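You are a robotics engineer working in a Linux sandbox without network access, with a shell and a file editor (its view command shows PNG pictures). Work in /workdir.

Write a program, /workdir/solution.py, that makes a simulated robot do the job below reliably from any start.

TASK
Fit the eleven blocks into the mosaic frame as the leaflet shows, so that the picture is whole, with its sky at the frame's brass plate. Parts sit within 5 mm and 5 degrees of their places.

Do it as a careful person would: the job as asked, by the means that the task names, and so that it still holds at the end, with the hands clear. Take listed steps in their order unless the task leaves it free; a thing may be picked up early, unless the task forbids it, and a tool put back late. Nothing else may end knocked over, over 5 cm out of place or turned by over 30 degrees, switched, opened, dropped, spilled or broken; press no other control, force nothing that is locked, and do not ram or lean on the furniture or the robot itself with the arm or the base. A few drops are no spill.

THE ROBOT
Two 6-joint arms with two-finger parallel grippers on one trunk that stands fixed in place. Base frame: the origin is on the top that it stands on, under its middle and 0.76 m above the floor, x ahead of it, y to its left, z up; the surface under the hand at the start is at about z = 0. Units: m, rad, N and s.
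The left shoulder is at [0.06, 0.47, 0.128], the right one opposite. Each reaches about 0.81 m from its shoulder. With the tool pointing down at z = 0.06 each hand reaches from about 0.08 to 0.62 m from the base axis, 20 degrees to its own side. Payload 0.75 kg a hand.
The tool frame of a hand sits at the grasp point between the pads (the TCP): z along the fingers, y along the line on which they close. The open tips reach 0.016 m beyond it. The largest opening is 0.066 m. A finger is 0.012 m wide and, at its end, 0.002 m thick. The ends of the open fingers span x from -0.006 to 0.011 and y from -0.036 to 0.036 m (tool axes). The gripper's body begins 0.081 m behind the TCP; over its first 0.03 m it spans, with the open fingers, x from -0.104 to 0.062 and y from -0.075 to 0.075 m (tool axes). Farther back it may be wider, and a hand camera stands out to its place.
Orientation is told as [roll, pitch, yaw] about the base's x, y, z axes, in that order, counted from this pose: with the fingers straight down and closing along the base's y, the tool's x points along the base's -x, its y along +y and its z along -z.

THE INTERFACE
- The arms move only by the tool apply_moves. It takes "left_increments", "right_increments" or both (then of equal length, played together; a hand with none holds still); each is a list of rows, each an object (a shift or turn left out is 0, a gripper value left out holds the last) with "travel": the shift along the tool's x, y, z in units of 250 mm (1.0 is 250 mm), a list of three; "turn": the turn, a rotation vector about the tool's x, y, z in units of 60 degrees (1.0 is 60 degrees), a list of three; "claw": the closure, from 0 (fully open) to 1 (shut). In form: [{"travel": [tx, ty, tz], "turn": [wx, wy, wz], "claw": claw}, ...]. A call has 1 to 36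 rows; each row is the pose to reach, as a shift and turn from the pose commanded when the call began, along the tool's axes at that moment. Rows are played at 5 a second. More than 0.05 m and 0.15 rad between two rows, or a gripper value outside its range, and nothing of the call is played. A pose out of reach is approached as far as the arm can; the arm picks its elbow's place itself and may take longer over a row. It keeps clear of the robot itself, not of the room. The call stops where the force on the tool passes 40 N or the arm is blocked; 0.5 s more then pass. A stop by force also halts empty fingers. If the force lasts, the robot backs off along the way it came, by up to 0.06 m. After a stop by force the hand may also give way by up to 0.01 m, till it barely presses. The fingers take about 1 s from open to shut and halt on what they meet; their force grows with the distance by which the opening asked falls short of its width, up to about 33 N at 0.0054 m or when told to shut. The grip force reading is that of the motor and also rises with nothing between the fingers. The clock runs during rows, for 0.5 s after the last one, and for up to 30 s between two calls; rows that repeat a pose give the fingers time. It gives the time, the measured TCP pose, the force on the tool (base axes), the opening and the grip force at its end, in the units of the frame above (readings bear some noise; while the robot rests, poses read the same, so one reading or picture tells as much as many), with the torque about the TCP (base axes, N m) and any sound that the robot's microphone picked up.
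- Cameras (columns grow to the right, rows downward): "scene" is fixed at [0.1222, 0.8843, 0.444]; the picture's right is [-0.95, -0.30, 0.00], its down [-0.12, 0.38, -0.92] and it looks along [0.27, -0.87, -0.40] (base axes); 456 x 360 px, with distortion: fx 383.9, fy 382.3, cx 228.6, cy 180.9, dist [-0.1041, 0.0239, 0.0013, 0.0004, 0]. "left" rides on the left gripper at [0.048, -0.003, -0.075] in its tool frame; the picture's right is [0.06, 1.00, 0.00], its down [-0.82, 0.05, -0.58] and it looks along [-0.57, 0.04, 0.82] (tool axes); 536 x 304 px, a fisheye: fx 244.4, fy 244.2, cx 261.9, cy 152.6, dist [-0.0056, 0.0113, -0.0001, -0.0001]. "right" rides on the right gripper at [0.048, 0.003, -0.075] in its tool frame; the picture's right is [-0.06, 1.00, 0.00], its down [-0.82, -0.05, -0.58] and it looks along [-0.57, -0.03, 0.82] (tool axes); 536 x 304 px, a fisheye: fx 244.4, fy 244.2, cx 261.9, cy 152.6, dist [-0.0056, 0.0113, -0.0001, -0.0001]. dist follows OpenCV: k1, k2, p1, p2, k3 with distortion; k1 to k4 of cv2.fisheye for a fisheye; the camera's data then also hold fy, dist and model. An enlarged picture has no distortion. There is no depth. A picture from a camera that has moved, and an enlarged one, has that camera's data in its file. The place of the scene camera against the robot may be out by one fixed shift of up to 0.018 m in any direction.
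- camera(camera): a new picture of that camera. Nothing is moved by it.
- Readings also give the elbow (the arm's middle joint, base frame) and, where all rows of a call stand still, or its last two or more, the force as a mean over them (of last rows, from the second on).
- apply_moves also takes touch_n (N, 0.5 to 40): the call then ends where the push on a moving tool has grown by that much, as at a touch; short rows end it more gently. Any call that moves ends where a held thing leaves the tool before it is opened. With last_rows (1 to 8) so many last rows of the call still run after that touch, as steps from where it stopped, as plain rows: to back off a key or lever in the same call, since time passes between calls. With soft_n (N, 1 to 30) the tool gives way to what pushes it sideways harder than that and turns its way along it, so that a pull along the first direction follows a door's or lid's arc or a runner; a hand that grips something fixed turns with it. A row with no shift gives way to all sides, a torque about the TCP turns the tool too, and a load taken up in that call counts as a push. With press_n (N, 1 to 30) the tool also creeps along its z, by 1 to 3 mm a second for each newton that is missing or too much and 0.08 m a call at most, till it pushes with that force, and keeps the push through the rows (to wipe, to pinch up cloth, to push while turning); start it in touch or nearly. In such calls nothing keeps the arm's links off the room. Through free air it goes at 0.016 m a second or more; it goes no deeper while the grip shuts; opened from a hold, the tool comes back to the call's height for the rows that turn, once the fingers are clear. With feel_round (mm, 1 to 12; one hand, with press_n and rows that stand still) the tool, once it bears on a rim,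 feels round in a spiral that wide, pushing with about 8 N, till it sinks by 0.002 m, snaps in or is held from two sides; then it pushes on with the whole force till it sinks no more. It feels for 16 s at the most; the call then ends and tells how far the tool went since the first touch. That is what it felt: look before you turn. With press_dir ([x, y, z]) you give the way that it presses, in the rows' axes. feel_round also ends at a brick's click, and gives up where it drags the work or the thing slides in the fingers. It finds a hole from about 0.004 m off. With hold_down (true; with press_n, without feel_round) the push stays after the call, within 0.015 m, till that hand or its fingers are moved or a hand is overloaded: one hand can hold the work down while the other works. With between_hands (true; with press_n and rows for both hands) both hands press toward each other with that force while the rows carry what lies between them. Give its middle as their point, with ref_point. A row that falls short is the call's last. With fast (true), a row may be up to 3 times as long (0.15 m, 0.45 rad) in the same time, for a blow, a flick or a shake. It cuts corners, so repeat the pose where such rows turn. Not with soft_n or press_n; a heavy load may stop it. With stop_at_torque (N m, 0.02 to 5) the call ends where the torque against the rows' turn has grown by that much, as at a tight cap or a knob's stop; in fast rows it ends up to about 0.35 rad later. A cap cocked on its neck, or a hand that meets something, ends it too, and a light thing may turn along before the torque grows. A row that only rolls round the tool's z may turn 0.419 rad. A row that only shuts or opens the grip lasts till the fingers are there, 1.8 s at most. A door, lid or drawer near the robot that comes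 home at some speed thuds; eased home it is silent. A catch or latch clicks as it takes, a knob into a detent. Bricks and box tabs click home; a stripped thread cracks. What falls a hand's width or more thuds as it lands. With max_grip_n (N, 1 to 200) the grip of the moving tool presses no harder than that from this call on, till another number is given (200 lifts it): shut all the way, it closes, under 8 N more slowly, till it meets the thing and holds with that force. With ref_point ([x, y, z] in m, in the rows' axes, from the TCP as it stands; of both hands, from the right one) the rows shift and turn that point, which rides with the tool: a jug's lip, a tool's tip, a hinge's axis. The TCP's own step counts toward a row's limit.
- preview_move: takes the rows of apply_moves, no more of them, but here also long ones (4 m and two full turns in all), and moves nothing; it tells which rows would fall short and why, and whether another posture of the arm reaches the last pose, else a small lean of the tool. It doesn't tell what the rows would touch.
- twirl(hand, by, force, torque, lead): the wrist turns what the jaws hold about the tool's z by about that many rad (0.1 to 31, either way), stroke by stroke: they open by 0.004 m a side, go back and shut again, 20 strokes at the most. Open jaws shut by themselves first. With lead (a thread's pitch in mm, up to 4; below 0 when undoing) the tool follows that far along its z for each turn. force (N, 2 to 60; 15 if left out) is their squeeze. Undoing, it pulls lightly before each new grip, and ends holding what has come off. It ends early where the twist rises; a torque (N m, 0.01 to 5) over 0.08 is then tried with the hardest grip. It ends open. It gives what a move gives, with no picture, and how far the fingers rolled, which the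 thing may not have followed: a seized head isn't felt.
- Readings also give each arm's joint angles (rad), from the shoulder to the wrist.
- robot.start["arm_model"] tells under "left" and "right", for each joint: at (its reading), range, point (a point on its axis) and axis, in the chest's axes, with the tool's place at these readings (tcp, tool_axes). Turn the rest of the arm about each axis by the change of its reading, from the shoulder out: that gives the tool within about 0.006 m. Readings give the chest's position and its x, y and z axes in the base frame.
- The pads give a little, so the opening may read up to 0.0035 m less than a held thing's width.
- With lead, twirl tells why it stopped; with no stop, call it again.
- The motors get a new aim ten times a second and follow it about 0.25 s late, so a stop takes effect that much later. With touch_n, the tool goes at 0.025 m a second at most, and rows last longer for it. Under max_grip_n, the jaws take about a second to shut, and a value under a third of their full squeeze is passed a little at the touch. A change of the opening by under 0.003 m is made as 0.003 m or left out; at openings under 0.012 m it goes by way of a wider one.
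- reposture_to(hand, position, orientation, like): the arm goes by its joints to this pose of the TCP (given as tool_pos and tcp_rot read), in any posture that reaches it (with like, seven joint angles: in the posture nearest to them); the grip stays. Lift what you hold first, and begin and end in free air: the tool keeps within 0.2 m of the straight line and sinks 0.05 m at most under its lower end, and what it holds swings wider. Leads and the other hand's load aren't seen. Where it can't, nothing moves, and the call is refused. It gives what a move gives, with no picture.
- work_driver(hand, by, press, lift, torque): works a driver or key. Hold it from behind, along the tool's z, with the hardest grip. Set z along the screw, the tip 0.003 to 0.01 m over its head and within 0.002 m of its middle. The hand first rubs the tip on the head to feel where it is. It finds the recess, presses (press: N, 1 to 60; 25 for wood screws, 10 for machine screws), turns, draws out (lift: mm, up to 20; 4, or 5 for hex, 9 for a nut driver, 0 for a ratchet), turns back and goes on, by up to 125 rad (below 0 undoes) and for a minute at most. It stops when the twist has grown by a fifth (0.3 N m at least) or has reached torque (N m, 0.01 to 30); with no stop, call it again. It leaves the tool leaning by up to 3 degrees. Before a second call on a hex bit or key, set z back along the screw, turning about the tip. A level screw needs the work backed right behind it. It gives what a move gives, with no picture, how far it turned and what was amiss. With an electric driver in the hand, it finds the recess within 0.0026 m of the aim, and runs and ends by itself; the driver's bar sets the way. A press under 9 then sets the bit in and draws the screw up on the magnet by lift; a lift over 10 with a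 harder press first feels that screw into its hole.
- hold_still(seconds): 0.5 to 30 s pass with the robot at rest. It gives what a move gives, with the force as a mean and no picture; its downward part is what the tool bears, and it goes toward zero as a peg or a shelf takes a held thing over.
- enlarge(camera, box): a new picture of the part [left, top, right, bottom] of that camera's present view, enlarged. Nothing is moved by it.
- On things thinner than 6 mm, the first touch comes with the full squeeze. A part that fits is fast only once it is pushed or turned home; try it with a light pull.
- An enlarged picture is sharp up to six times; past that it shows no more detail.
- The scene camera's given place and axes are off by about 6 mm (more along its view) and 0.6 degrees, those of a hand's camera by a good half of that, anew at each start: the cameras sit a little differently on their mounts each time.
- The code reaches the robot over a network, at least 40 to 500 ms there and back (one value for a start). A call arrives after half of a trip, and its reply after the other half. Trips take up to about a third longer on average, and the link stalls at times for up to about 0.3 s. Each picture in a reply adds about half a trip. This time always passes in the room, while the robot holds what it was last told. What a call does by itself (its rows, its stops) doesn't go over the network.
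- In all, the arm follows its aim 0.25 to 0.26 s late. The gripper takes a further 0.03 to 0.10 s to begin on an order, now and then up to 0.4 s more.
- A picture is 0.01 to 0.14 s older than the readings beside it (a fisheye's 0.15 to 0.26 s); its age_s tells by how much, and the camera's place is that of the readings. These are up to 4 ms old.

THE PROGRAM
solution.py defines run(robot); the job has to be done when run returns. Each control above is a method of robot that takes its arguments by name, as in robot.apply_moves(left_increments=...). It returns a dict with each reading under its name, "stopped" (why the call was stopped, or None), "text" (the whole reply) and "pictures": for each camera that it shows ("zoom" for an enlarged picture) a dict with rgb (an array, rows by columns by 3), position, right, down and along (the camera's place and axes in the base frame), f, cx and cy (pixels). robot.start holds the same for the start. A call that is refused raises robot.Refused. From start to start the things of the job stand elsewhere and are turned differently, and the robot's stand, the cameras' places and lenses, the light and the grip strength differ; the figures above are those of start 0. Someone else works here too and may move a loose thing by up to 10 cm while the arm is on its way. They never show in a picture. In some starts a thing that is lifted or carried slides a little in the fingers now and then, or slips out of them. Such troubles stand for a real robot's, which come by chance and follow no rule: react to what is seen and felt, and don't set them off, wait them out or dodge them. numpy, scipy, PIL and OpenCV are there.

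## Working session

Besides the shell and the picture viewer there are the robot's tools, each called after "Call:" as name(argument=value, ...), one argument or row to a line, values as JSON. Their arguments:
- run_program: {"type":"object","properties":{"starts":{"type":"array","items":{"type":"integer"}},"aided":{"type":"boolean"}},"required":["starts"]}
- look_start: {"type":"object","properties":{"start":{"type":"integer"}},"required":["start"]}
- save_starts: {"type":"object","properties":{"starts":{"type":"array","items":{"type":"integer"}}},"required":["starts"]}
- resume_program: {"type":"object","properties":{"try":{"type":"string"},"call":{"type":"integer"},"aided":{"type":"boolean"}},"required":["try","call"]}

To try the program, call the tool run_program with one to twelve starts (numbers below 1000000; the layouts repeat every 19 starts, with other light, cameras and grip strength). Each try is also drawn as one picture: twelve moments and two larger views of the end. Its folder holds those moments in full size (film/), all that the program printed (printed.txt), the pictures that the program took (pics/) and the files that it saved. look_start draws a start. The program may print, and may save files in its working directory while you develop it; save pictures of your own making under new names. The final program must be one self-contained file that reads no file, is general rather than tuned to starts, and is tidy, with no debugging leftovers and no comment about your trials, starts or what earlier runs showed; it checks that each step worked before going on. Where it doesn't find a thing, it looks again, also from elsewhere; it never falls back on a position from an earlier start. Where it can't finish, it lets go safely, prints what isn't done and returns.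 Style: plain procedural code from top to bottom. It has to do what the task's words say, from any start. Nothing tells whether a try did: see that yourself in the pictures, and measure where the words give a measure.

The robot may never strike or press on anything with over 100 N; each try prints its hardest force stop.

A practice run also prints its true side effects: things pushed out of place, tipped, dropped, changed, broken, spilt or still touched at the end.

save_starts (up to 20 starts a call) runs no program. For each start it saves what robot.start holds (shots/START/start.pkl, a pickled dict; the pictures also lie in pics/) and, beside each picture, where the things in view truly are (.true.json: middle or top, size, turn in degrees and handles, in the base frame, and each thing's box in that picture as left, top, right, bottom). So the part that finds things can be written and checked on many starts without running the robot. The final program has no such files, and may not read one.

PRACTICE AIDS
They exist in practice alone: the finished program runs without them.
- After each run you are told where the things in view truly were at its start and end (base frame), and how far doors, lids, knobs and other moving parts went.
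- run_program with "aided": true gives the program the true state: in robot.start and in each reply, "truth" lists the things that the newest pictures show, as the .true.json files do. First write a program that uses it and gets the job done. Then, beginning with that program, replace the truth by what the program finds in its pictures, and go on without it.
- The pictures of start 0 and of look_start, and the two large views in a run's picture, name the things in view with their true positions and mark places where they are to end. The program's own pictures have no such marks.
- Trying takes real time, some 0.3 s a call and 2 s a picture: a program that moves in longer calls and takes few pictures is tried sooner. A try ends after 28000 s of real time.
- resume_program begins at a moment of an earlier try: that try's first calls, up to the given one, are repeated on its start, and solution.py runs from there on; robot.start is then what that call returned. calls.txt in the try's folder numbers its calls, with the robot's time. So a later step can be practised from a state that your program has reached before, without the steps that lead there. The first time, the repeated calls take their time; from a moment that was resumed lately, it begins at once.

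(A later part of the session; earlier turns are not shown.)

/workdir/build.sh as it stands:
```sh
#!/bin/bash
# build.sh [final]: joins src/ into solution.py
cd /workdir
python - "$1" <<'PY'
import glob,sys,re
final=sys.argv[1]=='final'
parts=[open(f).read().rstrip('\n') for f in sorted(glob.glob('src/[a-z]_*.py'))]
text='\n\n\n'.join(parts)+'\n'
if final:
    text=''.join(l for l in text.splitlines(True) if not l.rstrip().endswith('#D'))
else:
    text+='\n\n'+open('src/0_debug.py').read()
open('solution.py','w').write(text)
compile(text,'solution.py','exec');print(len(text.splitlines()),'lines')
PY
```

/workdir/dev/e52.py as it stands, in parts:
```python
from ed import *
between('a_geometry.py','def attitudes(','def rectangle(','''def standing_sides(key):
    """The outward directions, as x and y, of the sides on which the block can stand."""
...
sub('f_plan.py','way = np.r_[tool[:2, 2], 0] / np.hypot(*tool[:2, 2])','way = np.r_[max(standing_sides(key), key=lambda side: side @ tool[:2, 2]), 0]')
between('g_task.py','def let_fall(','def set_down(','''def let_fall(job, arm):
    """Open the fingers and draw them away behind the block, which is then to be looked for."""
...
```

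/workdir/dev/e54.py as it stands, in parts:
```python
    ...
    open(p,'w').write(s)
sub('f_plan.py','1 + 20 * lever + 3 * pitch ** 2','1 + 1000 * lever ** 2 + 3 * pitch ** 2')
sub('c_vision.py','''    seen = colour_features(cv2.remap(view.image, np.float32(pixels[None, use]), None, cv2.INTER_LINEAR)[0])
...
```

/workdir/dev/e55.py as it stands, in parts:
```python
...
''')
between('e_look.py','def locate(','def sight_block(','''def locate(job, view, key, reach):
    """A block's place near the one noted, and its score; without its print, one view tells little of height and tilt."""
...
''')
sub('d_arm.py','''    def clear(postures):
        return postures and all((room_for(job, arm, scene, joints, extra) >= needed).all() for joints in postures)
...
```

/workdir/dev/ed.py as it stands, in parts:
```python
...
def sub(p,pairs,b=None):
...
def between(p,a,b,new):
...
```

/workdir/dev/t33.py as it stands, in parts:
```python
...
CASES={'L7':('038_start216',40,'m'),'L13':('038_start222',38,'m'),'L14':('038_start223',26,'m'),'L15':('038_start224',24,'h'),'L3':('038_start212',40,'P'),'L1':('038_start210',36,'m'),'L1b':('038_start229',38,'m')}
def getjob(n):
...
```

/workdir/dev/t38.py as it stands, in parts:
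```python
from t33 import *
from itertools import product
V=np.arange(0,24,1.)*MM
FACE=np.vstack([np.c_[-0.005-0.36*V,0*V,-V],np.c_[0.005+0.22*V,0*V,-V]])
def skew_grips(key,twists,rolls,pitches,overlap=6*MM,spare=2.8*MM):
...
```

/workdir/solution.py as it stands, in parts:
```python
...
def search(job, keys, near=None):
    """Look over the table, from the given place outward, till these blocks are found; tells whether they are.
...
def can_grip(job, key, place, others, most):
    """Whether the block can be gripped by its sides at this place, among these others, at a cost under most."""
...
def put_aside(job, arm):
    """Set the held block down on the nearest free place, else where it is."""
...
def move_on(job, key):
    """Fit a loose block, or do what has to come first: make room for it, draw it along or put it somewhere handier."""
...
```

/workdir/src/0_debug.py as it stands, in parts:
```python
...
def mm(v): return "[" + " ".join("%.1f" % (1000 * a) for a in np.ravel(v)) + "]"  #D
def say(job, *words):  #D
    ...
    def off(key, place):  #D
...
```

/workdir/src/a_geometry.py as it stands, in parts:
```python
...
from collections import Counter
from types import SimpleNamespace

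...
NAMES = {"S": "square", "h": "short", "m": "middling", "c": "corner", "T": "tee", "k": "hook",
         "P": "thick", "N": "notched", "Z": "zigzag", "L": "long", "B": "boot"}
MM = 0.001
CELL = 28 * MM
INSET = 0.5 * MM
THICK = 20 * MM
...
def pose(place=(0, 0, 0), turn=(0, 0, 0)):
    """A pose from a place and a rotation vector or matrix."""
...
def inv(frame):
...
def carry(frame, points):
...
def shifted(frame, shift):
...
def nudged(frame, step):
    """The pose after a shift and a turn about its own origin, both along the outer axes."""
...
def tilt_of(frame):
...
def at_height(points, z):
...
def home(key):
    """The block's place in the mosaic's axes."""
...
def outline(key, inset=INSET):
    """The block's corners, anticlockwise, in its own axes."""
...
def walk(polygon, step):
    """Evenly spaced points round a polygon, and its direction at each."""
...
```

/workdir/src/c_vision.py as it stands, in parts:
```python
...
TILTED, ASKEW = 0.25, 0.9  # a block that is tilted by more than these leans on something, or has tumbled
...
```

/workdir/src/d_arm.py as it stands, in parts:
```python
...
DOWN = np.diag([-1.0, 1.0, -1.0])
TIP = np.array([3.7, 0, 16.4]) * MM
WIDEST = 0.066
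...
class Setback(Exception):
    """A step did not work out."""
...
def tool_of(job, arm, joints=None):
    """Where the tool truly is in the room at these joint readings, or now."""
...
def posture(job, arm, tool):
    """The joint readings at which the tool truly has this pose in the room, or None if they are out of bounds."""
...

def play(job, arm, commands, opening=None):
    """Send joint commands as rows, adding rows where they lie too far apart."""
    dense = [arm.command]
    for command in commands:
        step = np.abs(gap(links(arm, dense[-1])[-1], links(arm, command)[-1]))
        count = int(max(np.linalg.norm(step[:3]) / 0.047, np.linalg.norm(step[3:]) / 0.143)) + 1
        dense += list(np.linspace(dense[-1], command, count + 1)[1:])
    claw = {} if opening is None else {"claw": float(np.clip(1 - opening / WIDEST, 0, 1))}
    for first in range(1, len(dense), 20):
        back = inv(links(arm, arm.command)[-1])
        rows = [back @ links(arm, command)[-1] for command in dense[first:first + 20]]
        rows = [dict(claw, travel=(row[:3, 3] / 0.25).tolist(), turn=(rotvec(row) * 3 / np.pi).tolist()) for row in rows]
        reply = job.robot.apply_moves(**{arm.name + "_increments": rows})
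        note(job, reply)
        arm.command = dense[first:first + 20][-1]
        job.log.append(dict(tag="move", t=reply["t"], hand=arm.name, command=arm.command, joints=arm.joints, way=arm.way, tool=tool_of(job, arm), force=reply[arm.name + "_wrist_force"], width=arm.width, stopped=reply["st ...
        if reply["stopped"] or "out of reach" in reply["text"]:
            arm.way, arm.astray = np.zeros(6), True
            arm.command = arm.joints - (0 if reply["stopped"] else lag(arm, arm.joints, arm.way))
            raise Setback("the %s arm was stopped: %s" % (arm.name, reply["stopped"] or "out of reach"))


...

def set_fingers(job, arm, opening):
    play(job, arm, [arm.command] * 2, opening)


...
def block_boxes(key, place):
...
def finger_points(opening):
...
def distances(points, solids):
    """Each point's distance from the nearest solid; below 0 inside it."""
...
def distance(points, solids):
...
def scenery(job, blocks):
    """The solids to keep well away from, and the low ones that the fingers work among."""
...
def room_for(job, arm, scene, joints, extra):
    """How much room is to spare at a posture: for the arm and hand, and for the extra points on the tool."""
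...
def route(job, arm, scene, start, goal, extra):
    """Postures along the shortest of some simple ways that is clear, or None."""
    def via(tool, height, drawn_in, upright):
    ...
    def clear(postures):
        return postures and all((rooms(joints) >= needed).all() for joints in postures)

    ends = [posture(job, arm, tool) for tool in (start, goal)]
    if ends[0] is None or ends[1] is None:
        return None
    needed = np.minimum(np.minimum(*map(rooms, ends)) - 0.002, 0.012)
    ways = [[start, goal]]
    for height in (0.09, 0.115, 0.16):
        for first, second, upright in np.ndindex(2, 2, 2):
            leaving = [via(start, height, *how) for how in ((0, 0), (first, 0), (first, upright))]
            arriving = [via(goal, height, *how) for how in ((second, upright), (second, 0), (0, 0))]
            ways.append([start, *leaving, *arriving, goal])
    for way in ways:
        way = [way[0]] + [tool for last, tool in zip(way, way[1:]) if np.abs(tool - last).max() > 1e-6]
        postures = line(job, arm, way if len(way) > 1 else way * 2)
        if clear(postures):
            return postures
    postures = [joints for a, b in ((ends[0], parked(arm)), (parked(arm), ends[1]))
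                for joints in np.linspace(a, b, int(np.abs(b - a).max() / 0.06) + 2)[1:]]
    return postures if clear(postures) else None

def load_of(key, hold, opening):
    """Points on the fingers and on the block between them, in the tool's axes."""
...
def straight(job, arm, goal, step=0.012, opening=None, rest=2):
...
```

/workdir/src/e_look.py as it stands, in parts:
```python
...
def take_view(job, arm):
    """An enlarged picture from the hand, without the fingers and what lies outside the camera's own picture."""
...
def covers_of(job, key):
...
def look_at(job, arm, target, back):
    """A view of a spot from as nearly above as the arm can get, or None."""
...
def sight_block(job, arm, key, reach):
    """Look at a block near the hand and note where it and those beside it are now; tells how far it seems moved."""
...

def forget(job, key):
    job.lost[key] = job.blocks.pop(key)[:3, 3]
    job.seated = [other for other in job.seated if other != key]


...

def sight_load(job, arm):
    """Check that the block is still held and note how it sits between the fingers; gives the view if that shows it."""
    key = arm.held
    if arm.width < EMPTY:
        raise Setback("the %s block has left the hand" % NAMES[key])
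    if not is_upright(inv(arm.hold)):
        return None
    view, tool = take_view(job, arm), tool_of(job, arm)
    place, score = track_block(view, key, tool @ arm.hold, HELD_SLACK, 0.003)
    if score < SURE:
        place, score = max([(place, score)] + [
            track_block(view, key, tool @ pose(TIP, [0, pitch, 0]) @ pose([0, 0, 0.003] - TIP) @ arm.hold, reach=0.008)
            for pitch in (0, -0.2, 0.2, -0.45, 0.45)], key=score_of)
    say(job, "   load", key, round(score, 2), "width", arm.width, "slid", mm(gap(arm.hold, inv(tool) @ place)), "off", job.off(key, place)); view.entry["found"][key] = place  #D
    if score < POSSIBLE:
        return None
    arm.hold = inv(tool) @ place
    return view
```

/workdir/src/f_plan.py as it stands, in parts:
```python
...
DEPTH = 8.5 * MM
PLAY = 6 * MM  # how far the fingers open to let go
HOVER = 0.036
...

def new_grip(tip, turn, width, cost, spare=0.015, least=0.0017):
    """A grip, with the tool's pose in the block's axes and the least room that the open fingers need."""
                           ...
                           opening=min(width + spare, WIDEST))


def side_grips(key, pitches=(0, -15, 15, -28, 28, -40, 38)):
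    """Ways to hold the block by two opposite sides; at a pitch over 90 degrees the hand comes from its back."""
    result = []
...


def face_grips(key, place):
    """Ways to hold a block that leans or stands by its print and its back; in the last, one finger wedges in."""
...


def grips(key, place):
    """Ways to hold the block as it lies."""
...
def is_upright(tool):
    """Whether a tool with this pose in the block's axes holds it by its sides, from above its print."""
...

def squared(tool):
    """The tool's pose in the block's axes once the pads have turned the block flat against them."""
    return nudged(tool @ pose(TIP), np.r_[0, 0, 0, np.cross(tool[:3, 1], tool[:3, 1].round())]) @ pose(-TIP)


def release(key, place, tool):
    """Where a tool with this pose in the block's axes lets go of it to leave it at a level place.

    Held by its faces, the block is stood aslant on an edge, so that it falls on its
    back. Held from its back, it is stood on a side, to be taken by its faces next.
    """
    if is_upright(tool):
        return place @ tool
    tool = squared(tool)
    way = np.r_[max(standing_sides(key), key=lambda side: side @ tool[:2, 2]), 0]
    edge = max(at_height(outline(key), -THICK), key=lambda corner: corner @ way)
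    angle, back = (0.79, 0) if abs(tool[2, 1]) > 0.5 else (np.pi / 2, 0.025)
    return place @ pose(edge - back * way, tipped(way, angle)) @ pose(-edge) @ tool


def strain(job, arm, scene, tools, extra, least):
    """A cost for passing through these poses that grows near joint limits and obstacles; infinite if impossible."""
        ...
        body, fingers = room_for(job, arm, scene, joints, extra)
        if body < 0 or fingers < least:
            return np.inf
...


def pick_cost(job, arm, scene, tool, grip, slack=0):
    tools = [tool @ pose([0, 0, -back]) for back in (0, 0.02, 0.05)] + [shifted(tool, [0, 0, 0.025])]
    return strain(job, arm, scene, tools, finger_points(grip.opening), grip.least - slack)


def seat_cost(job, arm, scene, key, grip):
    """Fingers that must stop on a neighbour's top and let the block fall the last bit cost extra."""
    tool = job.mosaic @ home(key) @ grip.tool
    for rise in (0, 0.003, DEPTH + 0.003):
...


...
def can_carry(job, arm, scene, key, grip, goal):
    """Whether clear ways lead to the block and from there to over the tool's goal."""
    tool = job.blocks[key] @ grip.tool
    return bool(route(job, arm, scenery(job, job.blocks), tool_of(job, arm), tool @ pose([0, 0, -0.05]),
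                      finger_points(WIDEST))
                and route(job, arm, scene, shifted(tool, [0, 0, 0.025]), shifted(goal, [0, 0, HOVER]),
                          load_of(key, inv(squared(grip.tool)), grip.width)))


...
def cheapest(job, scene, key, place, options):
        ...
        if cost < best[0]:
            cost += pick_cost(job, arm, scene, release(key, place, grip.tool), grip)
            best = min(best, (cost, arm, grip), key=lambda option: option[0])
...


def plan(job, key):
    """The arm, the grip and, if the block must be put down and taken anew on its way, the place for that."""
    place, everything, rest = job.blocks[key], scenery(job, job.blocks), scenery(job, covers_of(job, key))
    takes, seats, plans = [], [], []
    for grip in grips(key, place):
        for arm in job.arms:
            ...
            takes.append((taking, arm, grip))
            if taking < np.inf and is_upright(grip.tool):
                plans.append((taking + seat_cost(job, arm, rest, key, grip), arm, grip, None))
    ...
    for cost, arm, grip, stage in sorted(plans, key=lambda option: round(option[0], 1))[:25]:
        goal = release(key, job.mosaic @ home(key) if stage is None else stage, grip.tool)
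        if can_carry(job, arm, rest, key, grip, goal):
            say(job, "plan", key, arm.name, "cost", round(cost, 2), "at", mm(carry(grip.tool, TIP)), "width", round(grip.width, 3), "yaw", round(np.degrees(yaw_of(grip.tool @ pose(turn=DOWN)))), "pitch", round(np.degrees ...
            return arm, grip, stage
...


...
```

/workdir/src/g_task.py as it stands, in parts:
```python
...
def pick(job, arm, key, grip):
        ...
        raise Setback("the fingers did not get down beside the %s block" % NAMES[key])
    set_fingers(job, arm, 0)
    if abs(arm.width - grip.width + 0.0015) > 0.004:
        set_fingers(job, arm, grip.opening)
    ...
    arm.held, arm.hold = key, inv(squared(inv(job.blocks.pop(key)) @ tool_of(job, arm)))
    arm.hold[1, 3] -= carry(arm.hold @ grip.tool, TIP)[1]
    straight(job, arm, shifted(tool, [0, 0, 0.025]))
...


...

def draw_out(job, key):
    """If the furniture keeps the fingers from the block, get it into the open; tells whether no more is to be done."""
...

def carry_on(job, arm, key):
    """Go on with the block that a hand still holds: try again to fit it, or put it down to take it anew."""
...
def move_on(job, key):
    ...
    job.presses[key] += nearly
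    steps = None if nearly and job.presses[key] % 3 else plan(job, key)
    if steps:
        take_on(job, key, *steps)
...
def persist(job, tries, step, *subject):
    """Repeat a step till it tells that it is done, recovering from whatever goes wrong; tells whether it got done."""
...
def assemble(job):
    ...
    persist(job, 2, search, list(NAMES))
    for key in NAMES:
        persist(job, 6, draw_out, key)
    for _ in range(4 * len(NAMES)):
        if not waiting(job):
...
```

```bash
cd /workdir/dev && cat > e1.py <<'E'
from ed import *
F='f_plan.py'
between(F,'def new_grip(','def side_grips(','''def squared(tool):
    """The tool's pose in the block's axes once the pads have turned the block flat against them."""
    closing = tool[:3, 1]
    normal = np.trunc(closing / np.abs(closing).max())
    turn = np.cross(closing, normal) / np.sinc(np.arccos(min(closing @ normal, 1)) / np.pi)
    return nudged(tool @ pose(TIP), np.r_[0, 0, 0, turn]) @ pose(-TIP)


def new_grip(tip, turn, width, cost, spare=0.015, least=0.0017, aside=0, slack=0):
    """A grip, with the tool's pose in the block's axes before and after the fingers close.

    The open fingers, which may stand aside of the block's middle, need the least room; slack may be lacking at a pinch.
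    """
    tool = pose(tip, turn) @ pose(-TIP)
    return SimpleNamespace(tool=tool @ pose([0, aside, 0]), closed=squared(tool), width=width, cost=cost,
                           opening=min(width + spare, WIDEST), least=least, slack=slack)


''')
between(F,'def squared(tool):\n    """The tool\'s pose in the block\'s axes once the pads have turned the block flat against them."""\n    return nudged','def release(','')
sub(F,'def face_grips(','''def skew_grips(job, key):
    """Ways to hold a narrow part of the block in a tight spot, with the hand turned and rolled off its sides."""
    place, scene, own = job.blocks[key], scenery(job, covers_of(job, key)), block_boxes(key, np.eye(4))
    solids, rim = np.vstack([scene.low, scene.tall]), at_height(walk(outline(key), 0.005)[0], -0.005)
    room = min(distance(carry(place, rim), solids), 0.002)
    plains = [grip for grip in side_grips(key, [0]) if grip.width < CELL]
    edges = np.array([(side * (0.005 + taper * up), 0, -up) for side, taper in ((-1, 0.36), (1, 0.22))
                      for up in np.arange(0, 0.02, MM)])
    result = []
    for twist, roll, pitch in np.radians(list(product((0, -15, 15, -25, 25, -35, 35), range(-18, 19, 6),
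                                                      (-45, -40, -25, 25, 38)))):
        turn = Rotation.from_euler("ZXY", [twist, roll, pitch]).as_matrix() @ DOWN
        pad, closing = edges @ turn.T, turn[:, 1] / turn[1, 1]
        bite = pad[pad[:, 2] < pad[:, 2].min() + BITE + MM]
        touches = bite[[bite[:, 1].argmin(), bite[:, 1].argmax()]]
        reaches = np.array([1, -1]) * (CELL / 2 - INSET) - touches[:, 1]
        opening, drop = (np.ptp(reaches) + 0.006) * np.array([1 / turn[1, 1], abs(closing[2])])
        tip = [0, 0, -BITE - pad[:, 2].min() - drop / 2 + reaches.mean() * -closing[2]]
        touches = (touches + reaches[:, None] * closing) * [1, 1, 0] - [0, 0, BITE]
        for plain in plains if opening < WIDEST and BITE + drop < THICK else ():
            base = plain.tool @ pose(TIP - [0, 0, DEPTH], DOWN)
            grip = new_grip(carry(base, tip), base[:3, :3] @ turn, plain.width,
                            plain.cost + 1 + twist ** 2 + 3 * roll ** 2 + 0.5 * pitch ** 2,
                            opening - plain.width, aside=reaches.mean() / turn[1, 1], slack=0.004)
            if (distances(carry(base, np.vstack([touches + [x, 0, 0] for x in (-0.005, 0.005)])), own).max() < MM
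                    and distance(carry(place @ grip.tool @ inv(grip.closed), rim), solids) >= room):
                result.append(grip)
    return result


def face_grips(''')
sub(F,'PLAY = 6','BITE = 6 * MM  # how far the higher finger of a skew grip reaches down\nPLAY = 6')
sub(F,'''    tool = squared(tool)
    way =''','''    way =''')
sub(F,'def strain(job, arm, scene, tools, extra, least):','def strain(job, arm, scene, tools, extra, least, slack=0):')
sub(F,'if body < 0 or fingers < least:','if min(body, fingers - least) < -slack:')
sub(F,'finger_points(grip.opening), grip.least - slack)','finger_points(grip.opening), grip.least, grip.slack + slack)')
sub(F,'tool = job.mosaic @ home(key) @ grip.tool','tool = job.mosaic @ home(key) @ grip.closed')
sub(F,'load_of(key, inv(squared(grip.tool)), grip.width)','load_of(key, inv(grip.closed), grip.width)')
sub(F,'release(key, place, grip.tool), grip)','release(key, place, grip.closed), grip)')
sub(F,'else stage, grip.tool)','else stage, grip.closed)')
sub(F,'def plan(job, key):','def plan(job, key, choice):')
sub(F,'for grip in grips(key, place):','for grip in choice:')
sub(F,'if taking < np.inf and is_upright(grip.tool):','if taking < np.inf and is_upright(grip.tool) and not grip.slack:')
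sub(F,'"pitch", round(np.degrees(np.arcsin(grip.tool[2, 0]))),','"pitch", round(np.degrees(np.arcsin(grip.tool[2, 0]))), "closing", grip.tool[:3, 1].round(2), "open", mm(grip.opening), "room", mm(room_for(job, arm, everything, posture(job, arm, place @ grip.tool), finger_points(grip.opening))),')
sub('a_geometry.py','from types import','from itertools import product\nfrom types import')
sub('d_arm.py','''    for height in (0.09, 0.115, 0.16):
        for first, second, upright in np.ndindex(2, 2, 2):
            leaving = [via(start, height, *how) for how in ((0, 0), (first, 0), (first, upright))]
            arriving = [via(goal, height, *how) for how in ((second, upright), (second, 0), (0, 0))]
            ways.append([start, *leaving, *arriving, goal])
''','''    for out, height in product((start, shifted(start, [-0.04, 0, 0.003])), (0.09, 0.115, 0.16)):
        for first, second, upright in np.ndindex(2, 2, 2):
            leaving = [via(out, height, *how) for how in ((0, 0), (first, 0), (first, upright))]
            arriving = [via(goal, height, *how) for how in ((second, upright), (second, 0), (0, 0))]
            ways.append([start, out, *leaving, *arriving, goal])
''')
G='g_task.py'
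sub(G,'carry(arm.hold @ grip.tool, TIP)[1]','carry(arm.hold @ grip.closed, TIP)[1]')
E
cat ed.py; python e1.py; cat > t39.py <<'E'
from t33 import *
CASES['L1c']=('038_start248',38,'m')
for n in sys.argv[1:]:
    job,k=getjob(n);p0=job.blocks[k]
    for dx in (0,.003,-.003):
        job.blocks[k]=shifted(p0,[dx,0,0]);t=time.time()
        G=skew_grips(job,k) if tilt_of(p0)<ASKEW else grips(k,job.blocks[k])
        print(n,dx,len(G),round(time.time()-t,1),end=' ');r=plan(job,k,G);print('      ',r is not None,round(time.time()-t,1))
E
grep -n "ASKEW\|TILTED" ../src/c_vision.py | head -3; (python t39.py L7 L13 L1 > /tmp/a.txt 2>&1 & python t39.py L14 L15 L1c > /tmp/b.txt 2>&1; wait); cat /tmp/a.txt /tmp/b.txt
```

```text
def _p(p): return '/workdir/src/'+p+('' if p.endswith('.py') else '.py')
def sub(p,pairs,b=None):
    p=_p(p);s=open(p).read()
    for a,b in (pairs if b is None else [(pairs,b)]):
        assert s.count(a)==1,(p,a,s.count(a));s=s.replace(a,b)
    open(p,'w').write(s)
def between(p,a,b,new):
    p=_p(p);s=open(p).read();i=s.index(a);j=s.index(b,i) if b else len(s);open(p,'w').write(s[:i]+new+s[j:])
5:TILTED, ASKEW = 0.25, 0.9  # a block that is tilted by more than these leans on something, or has tumbled
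276:    return tilt_of(place) < ASKEW and eye[2] > (0.3 if tilt_of(place) < TILTED else 0.6) * np.linalg.norm(eye)
297:            if support > best[1] and 0.005 < place[2, 3] < 0.08 and tilt_of(place) < ASKEW:
L7 0 2128 0.9 plan m right cost 5.33 at [-3.5 18.5 -8.1] width 0.027 yaw 120 pitch -44 closing [-0.8  -0.56  0.21] open [53.6] room [-2.3 1.3] stage [30.0 -300.0 29.0 -0.0 -0.0 -2618.0]
       True 4.8
L7 0.003 1753 0.8        False 3.3
L7 -0.003 2386 0.8 plan m right cost 4.8 at [-3.1 4.8 -8.4] width 0.027 yaw 121 pitch -39 closing [-0.8  -0.56  0.21] open [53.2] room [-2.0 2.4] stage [30.0 -300.0 29.0 -0.0 -0.0 -2618.0]
       True 5.2
L13 0 2904 0.8 plan m right cost 3.63 at [3.1 2.2 -2.9] width 0.027 yaw 125 pitch 38 closing [-0.82 -0.57 -0.  ] open [53.4] room [13.1 3.0] stage [0.0 -300.0 29.0 0.0 0.0 2618.0]
       True 7.9
L13 0.003 2904 0.8 plan m right cost 3.65 at [3.4 2.4 -5.7] width 0.027 yaw 123 pitch 38 closing [-0.81 -0.57 -0.1 ] open [53.7] room [15.6 3.0] stage [0.0 -300.0 29.0 0.0 0.0 2618.0]
       True 7.6
L13 -0.003 2904 0.9 plan m right cost 3.54 at [2.2 1.6 -6.6] width 0.027 yaw 124 pitch 25 closing [-0.81 -0.57 -0.1 ] open [51.9] room [11.7 3.0] stage [0.0 -300.0 29.0 0.0 0.0 -523.6]
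       True 7.7
L1 0 383 0.8        False 1.5
L1 0.003 383 0.8        False 1.4
L1 -0.003 738 0.8        False 1.8
L14 0 1472 0.8        False 3.0
L14 0.003 1471 0.8        False 2.9
L14 -0.003 1472 0.8        False 2.9
L15 0 1219 0.5 plan h right cost 3.99 at [0.1 -14.0 -8.8] width 0.027 yaw -84 pitch 36 closing [ 0.95 -0.    0.31] open [37.0] room [9.2 3.0] stage [-30.0 -300.0 29.0 0.0 0.0 0.0]
       True 3.6
L15 0.003 257 0.5 plan h right cost 4.26 at [0.1 -14.0 -8.8] width 0.027 yaw -84 pitch 36 closing [ 0.95 -0.    0.31] open [37.0] room [10.6 3.0] stage [-30.0 -300.0 29.0 0.0 0.0 0.0]
       True 2.3
L15 -0.003 1248 0.4 plan h right cost 3.94 at [0.5 -14.0 -9.7] width 0.027 yaw -86 pitch 24 closing [ 0.95 -0.    0.31] open [37.0] room [8.3 3.0] stage [30.0 -360.0 29.0 -0.0 -0.0 -2094.4]
       True 3.2
L1c 0 1022 0.8        False 2.2
L1c 0.003 758 0.8        False 1.9
L1c -0.003 1335 0.8        False 2.5
```

```bash
cd /workdir/dev && cat > e2.py <<'E'
from ed import *
F='f_plan.py'
between(F,'def skew_grips(','def face_grips(','''def skews():
    """Attitudes in which the open fingers straddle one cell though turned and rolled off its sides.

    Each comes with the tips' depth and sideways shift, the opening and the two spots that the pads touch first.
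    """
    edges = np.array([(side * (0.005 + taper * up), 0, -up) for side, taper in ((-1, 0.36), (1, 0.22))
                      for up in np.arange(0, 0.02, MM)])
    for angles in np.radians(list(product((0, -15, 15, -25, 25, -35, 35), range(-18, 19, 3), (-45, -40, -25, 25, 38)))):
        turn = Rotation.from_euler("ZXY", angles).as_matrix() @ DOWN
        pad, closing = edges @ turn.T, turn[:, 1]
        bite = pad[pad[:, 2] < pad[:, 2].min() + BITE + MM]
        touches = bite[[bite[:, 1].argmin(), bite[:, 1].argmax()]]
        travels = ((CELL / 2 - INSET) * np.array([1, -1]) - touches[:, 1]) / closing[1]
        opening = np.ptp(travels) + 0.006 / closing[1]
        depth = BITE + pad[:, 2].min() + (travels * closing[2]).max()
        if opening < WIDEST and BITE + opening * abs(closing[2]) < THICK:
            yield (turn, depth, travels.mean(), opening, (touches + travels[:, None] * closing) * [1, 1, 0],
                   angles ** 2 @ [1, 3, 0.5])


def skew_grips(job, key):
    """Ways to take a narrow part of the block in a tight spot, where it has room to swing square with the pads."""
    place, scene, own = job.blocks[key], scenery(job, covers_of(job, key)), block_boxes(key, np.eye(4))
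    solids, rim = np.vstack([scene.low, scene.tall]), at_height(walk(outline(key), 0.005)[0], -0.005)
    plains, result = [grip for grip in side_grips(key, [0]) if grip.width < CELL], []
    for (turn, depth, aside, opening, touches, cost), plain in product(skews(), plains):
        base = plain.tool @ pose(TIP - [0, 0, DEPTH], DOWN)
        grip = new_grip(carry(base, [0, 0, -depth]), base[:3, :3] @ turn, plain.width, plain.cost + cost,
                        opening - plain.width, aside=aside, slack=0.004)
        swung = carry(place @ grip.tool @ inv(grip.closed), rim)
        if distances(carry(base, np.vstack([touches + [x, 0, -MM] for x in (-0.005, 0.005)])), own).max() < MM:
            grip.draw = next((draw for draw in (0.025, 0.012, 0) if distance(swung - [draw, 0, 0], solids) > 0.002), None)
            result += [] if grip.draw is None else [grip]
    return result


''')
sub(F,'least=least, slack=slack)','least=least, slack=slack, draw=0)')
sub(F,'''    place, everything, rest = job.blocks[key]''','''    place, everything, rest = job.blocks[key]''')
sub(F,'"open", mm(grip.opening),','"open", mm(grip.opening), "draw", grip.draw,')
D='d_arm.py'
sub(D,'def play(job, arm, commands, opening=None):','def play(job, arm, commands, opening=None, **limits):')
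sub(D,'''apply_moves(**{arm.name + "_increments": rows})''','''apply_moves(**{arm.name + "_increments": rows}, **limits)''')
sub(D,'''def set_fingers(job, arm, opening):
    play(job, arm, [arm.command] * 2, opening)''','''def set_fingers(job, arm, opening, force=200):
    play(job, arm, [arm.command] * 2, opening, max_grip_n=force)''')
G='g_task.py'
between(G,'    set_fingers(job, arm, 0)\n    if abs(arm.width','    sight_load(job, arm)\n    job.tried.pop()','''    hold = inv(squared(inv(job.blocks[key]) @ tool_of(job, arm)))
    hold[1, 3] -= carry(hold @ grip.closed, TIP)[1]
    if grip.draw:
        set_fingers(job, arm, 0, 3)
        say(job, "  soft", arm.width, job.off(key, tool_of(job, arm) @ hold)); take_view(job, arm); say(job, "  ", job.off(key, tool_of(job, arm) @ hold))  #D
        tool = shifted(tool, [-grip.draw, 0, 0])
        straight(job, arm, tool, 0.005)
        job.blocks[key] = tool @ hold
        take_view(job, arm); say(job, "  drawn", arm.width, job.off(key, tool_of(job, arm) @ hold))  #D
    set_fingers(job, arm, 0)
    if abs(arm.width - grip.width + 0.0015) > 0.004:
        say(job, "  width", arm.width)  #D
        set_fingers(job, arm, grip.opening)
        raise Setback("the fingers missed the %s block" % NAMES[key])
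    arm.held, arm.hold = key, hold
    del job.blocks[key]
    straight(job, arm, shifted(tool, [0, 0, 0.025]))
''')
between(G,'def draw_out(','def carry_on(','')
sub(G,'''    for key in NAMES:
        persist(job, 6, draw_out, key)
''','')
sub(G,'''    steps = None if nearly and job.presses[key] % 3 else plan(job, key)
''','''    steps = None if nearly and job.presses[key] % 3 else plan(job, key, grips(key, job.blocks[key]))
    if not steps and not nearly:
        look_closer(job, key)
        steps = plan(job, key, grips(key, job.blocks[key])) or plan(job, key, skew_grips(job, key))
''')
sub('e_look.py','def forget(','''def look_closer(job, key):
    """Note the block's place from nearby, which is truer than from afar."""
    middle = carry(job.blocks[key], [0, 0, -THICK / 2])
    arm = job.arms[int(carry(job.room, middle)[1] < 0)]
    if any(look_at(job, arm, middle + [x, 0, 0], back) for x, back in ((-0.02, 0.07), (-0.04, 0.08), (-0.05, 0.11))):
        sight_block(job, arm, key, 0.012)


def forget(''')
sub(F,'''    tool = job.blocks[key] @ grip.tool
    return bool(route(''','''    tool = job.blocks[key] @ grip.tool
    return bool(route(''')
sub(F,'shifted(tool, [0, 0, 0.025]), shifted(goal','shifted(tool, [-grip.draw, 0, 0.025]), shifted(goal')
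sub(F,'[shifted(tool, [0, 0, 0.025])]','[shifted(tool, [-grip.draw, 0, 0.025])]')
E
python e2.py; sed -i 's/if tilt_of(p0)<ASKEW/if tilt_of(p0)<TILTED/' t39.py;  (python t39.py L7 L13 L1 > /tmp/a.txt 2>&1 & python t39.py L14 L15 L1c > /tmp/b.txt 2>&1; wait); cat /tmp/a.txt /tmp/b.txt | cut -c1-210
```

```text
L7 0 5656 1.7 plan m right cost 3.96 at [-3.3 -2.3 -8.9] width 0.027 yaw 120 pitch -38 closing [-0.79 -0.55  0.26] open [53.8] draw 0.025 room [-0.7 0.4] stage [30.0 -300.0 29.0 -0.0 -0.0 -2618.0]
       True 9.6
L7 0.003 5656 1.7 plan m right cost 4.51 at [-3.3 -2.3 -8.9] width 0.027 yaw 120 pitch -38 closing [-0.79 -0.55  0.26] open [53.8] draw 0.025 room [-3.7 -2.0] stage [30.0 -300.0 29.0 -0.0 -0.0 -2618.0]
       True 10.6
L7 -0.003 5656 1.6 plan m right cost 3.59 at [-3.1 -2.2 -7.6] width 0.027 yaw 121 pitch -39 closing [-0.8  -0.56  0.21] open [53.2] draw 0.025 room [-2.2 3.0] stage [30.0 -300.0 29.0 -0.0 -0.0 -2618.0]
       True 10.3
L13 0 5656 1.5 plan m right cost 2.57 at [2.4 1.7 -7.4] width 0.027 yaw 123 pitch 25 closing [-0.81 -0.57 -0.16] open [52.4] draw 0.025 room [12.8 3.0] stage [0.0 -300.0 29.0 0.0 0.0 -523.6]
       True 13.4
L13 0.003 5656 1.6 plan m right cost 2.7 at [2.4 1.7 -7.4] width 0.027 yaw 123 pitch 25 closing [-0.81 -0.57 -0.16] open [52.4] draw 0.025 room [9.8 3.0] stage [0.0 -300.0 29.0 0.0 0.0 -523.6]
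       True 13.3
L13 -0.003 5656 1.5 plan m right cost 2.51 at [2.1 1.0 -7.9] width 0.027 yaw 112 pitch 24 closing [-0.89 -0.41 -0.21] open [45.3] draw 0.025 room [12.3 2.6] stage [0.0 -300.0 29.0 0.0 0.0 -523.6]
       True 13.9
L1 0 454 0.1 plan m right cost 5.22 at [-5.0 14.0 -10.0] width 0.02 yaw 75 pitch 0 closing [-0.24  0.06 -0.97] open [28.0] draw 0 room [10.2 -2.4] stage [-180.0 -300.0 20.0 0.0 0.0 3141.6]
       True 3.2
L1 0.003 454 0.0 plan m right cost 5.31 at [-5.0 14.0 -10.0] width 0.02 yaw 75 pitch 0 closing [-0.24  0.06 -0.97] open [28.0] draw 0 room [9.7 -1.7] stage [-180.0 -120.0 20.0 0.0 0.0 2094.4]
       True 2.9
L1 -0.003 454 0.0 plan m right cost 5.22 at [-5.0 14.0 -10.0] width 0.02 yaw 75 pitch 0 closing [-0.24  0.06 -0.97] open [28.0] draw 0 room [10.2 -2.4] stage [-180.0 -300.0 20.0 0.0 0.0 3141.6]
       True 3.1
L14 0 5557 1.5 plan m right cost 4.3 at [-2.4 -14.6 -8.0] width 0.027 yaw 97 pitch -42 closing [-0.92 -0.25  0.31] open [41.4] draw 0.025 room [-3.5 -0.2] stage [-150.0 -240.0 20.0 0.0 0.0 3141.6]
       True 9.3
L14 0.003 5387 1.7        False 9.2
L14 -0.003 5634 1.6 plan m right cost 3.61 at [-2.2 -14.6 -7.5] width 0.027 yaw -80 pitch 36 closing [ 0.93  0.25 -0.26] open [40.7] draw 0.025 room [-2.4 2.0] stage [30.0 -300.0 29.0 -0.0 -0.0 -2618.0]
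       True 10.2
L15 0 2384 0.9 plan h right cost 2.56 at [0.1 -7.0 -7.8] width 0.027 yaw -84 pitch 36 closing [ 0.95 -0.    0.31] open [37.0] draw 0.025 room [10.5 3.0] stage [-30.0 -300.0 29.0 0.0 0.0 0.0]
       True 5.6
L15 0.003 2384 0.9 plan h right cost 2.64 at [0.1 -7.0 -7.8] width 0.027 yaw -84 pitch 36 closing [ 0.95 -0.    0.31] open [37.0] draw 0.025 room [9.1 3.0] stage [-30.0 -300.0 29.0 0.0 0.0 0.0]
       True 5.4
L15 -0.003 2384 0.9 plan h right cost 2.49 at [0.1 -7.0 -7.7] width 0.027 yaw 97 pitch -38 closing [-0.95  0.   -0.31] open [36.9] draw 0.025 room [16.7 3.0] stage [-30.0 -300.0 29.0 0.0 0.0 0.0]
       True 5.3
L1c 0 454 0.0 plan m right cost 5.09 at [-5.0 13.9 -10.0] width 0.02 yaw 76 pitch 0 closing [-0.24  0.06 -0.97] open [28.0] draw 0 room [12.6 -3.1] stage [-180.0 -120.0 20.0 0.0 0.0 2094.4]
       True 2.9
L1c 0.003 454 0.0 plan m right cost 5.09 at [-5.0 13.9 -10.0] width 0.02 yaw 76 pitch 0 closing [-0.24  0.06 -0.97] open [28.0] draw 0 room [12.6 -3.1] stage [-180.0 -120.0 20.0 0.0 0.0 2094.4]
       True 2.8
L1c -0.003 454 0.0 plan m right cost 5.09 at [-5.0 13.9 -10.0] width 0.02 yaw 76 pitch 0 closing [-0.24  0.06 -0.97] open [28.0] draw 0 room [12.6 -3.1] stage [-180.0 -120.0 20.0 0.0 0.0 2094.4]
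       True 2.8
```

```bash
cd /workdir && cat > dev/h_free.py <<'E'


def free(job, key):
    for arm in job.arms:
        if arm.held:
            put_aside(job, arm)
    if not search(job, [key], job.lost.get(key)) or can_grip(job, key, job.blocks[key], {}, np.inf):
        return True
    move_on(job, key)
    return False


def assemble(job):
    persist(job, 2, stand_by)
    for arm in job.arms:
        persist(job, 3, calibrate, arm)
    persist(job, 2, search, list(NAMES))
    for key in NAMES:
        persist(job, 6, free, key)
    return False
E
./build.sh; cat dev/h_free.py >> solution.py; python -c "
for s in (235,254,242,261,241,243,267,286): print(s,s%19,end='; ')"
```

```text
2207 lines
235 7; 254 7; 242 14; 261 14; 241 13; 243 15; 267 1; 286 1; 
```

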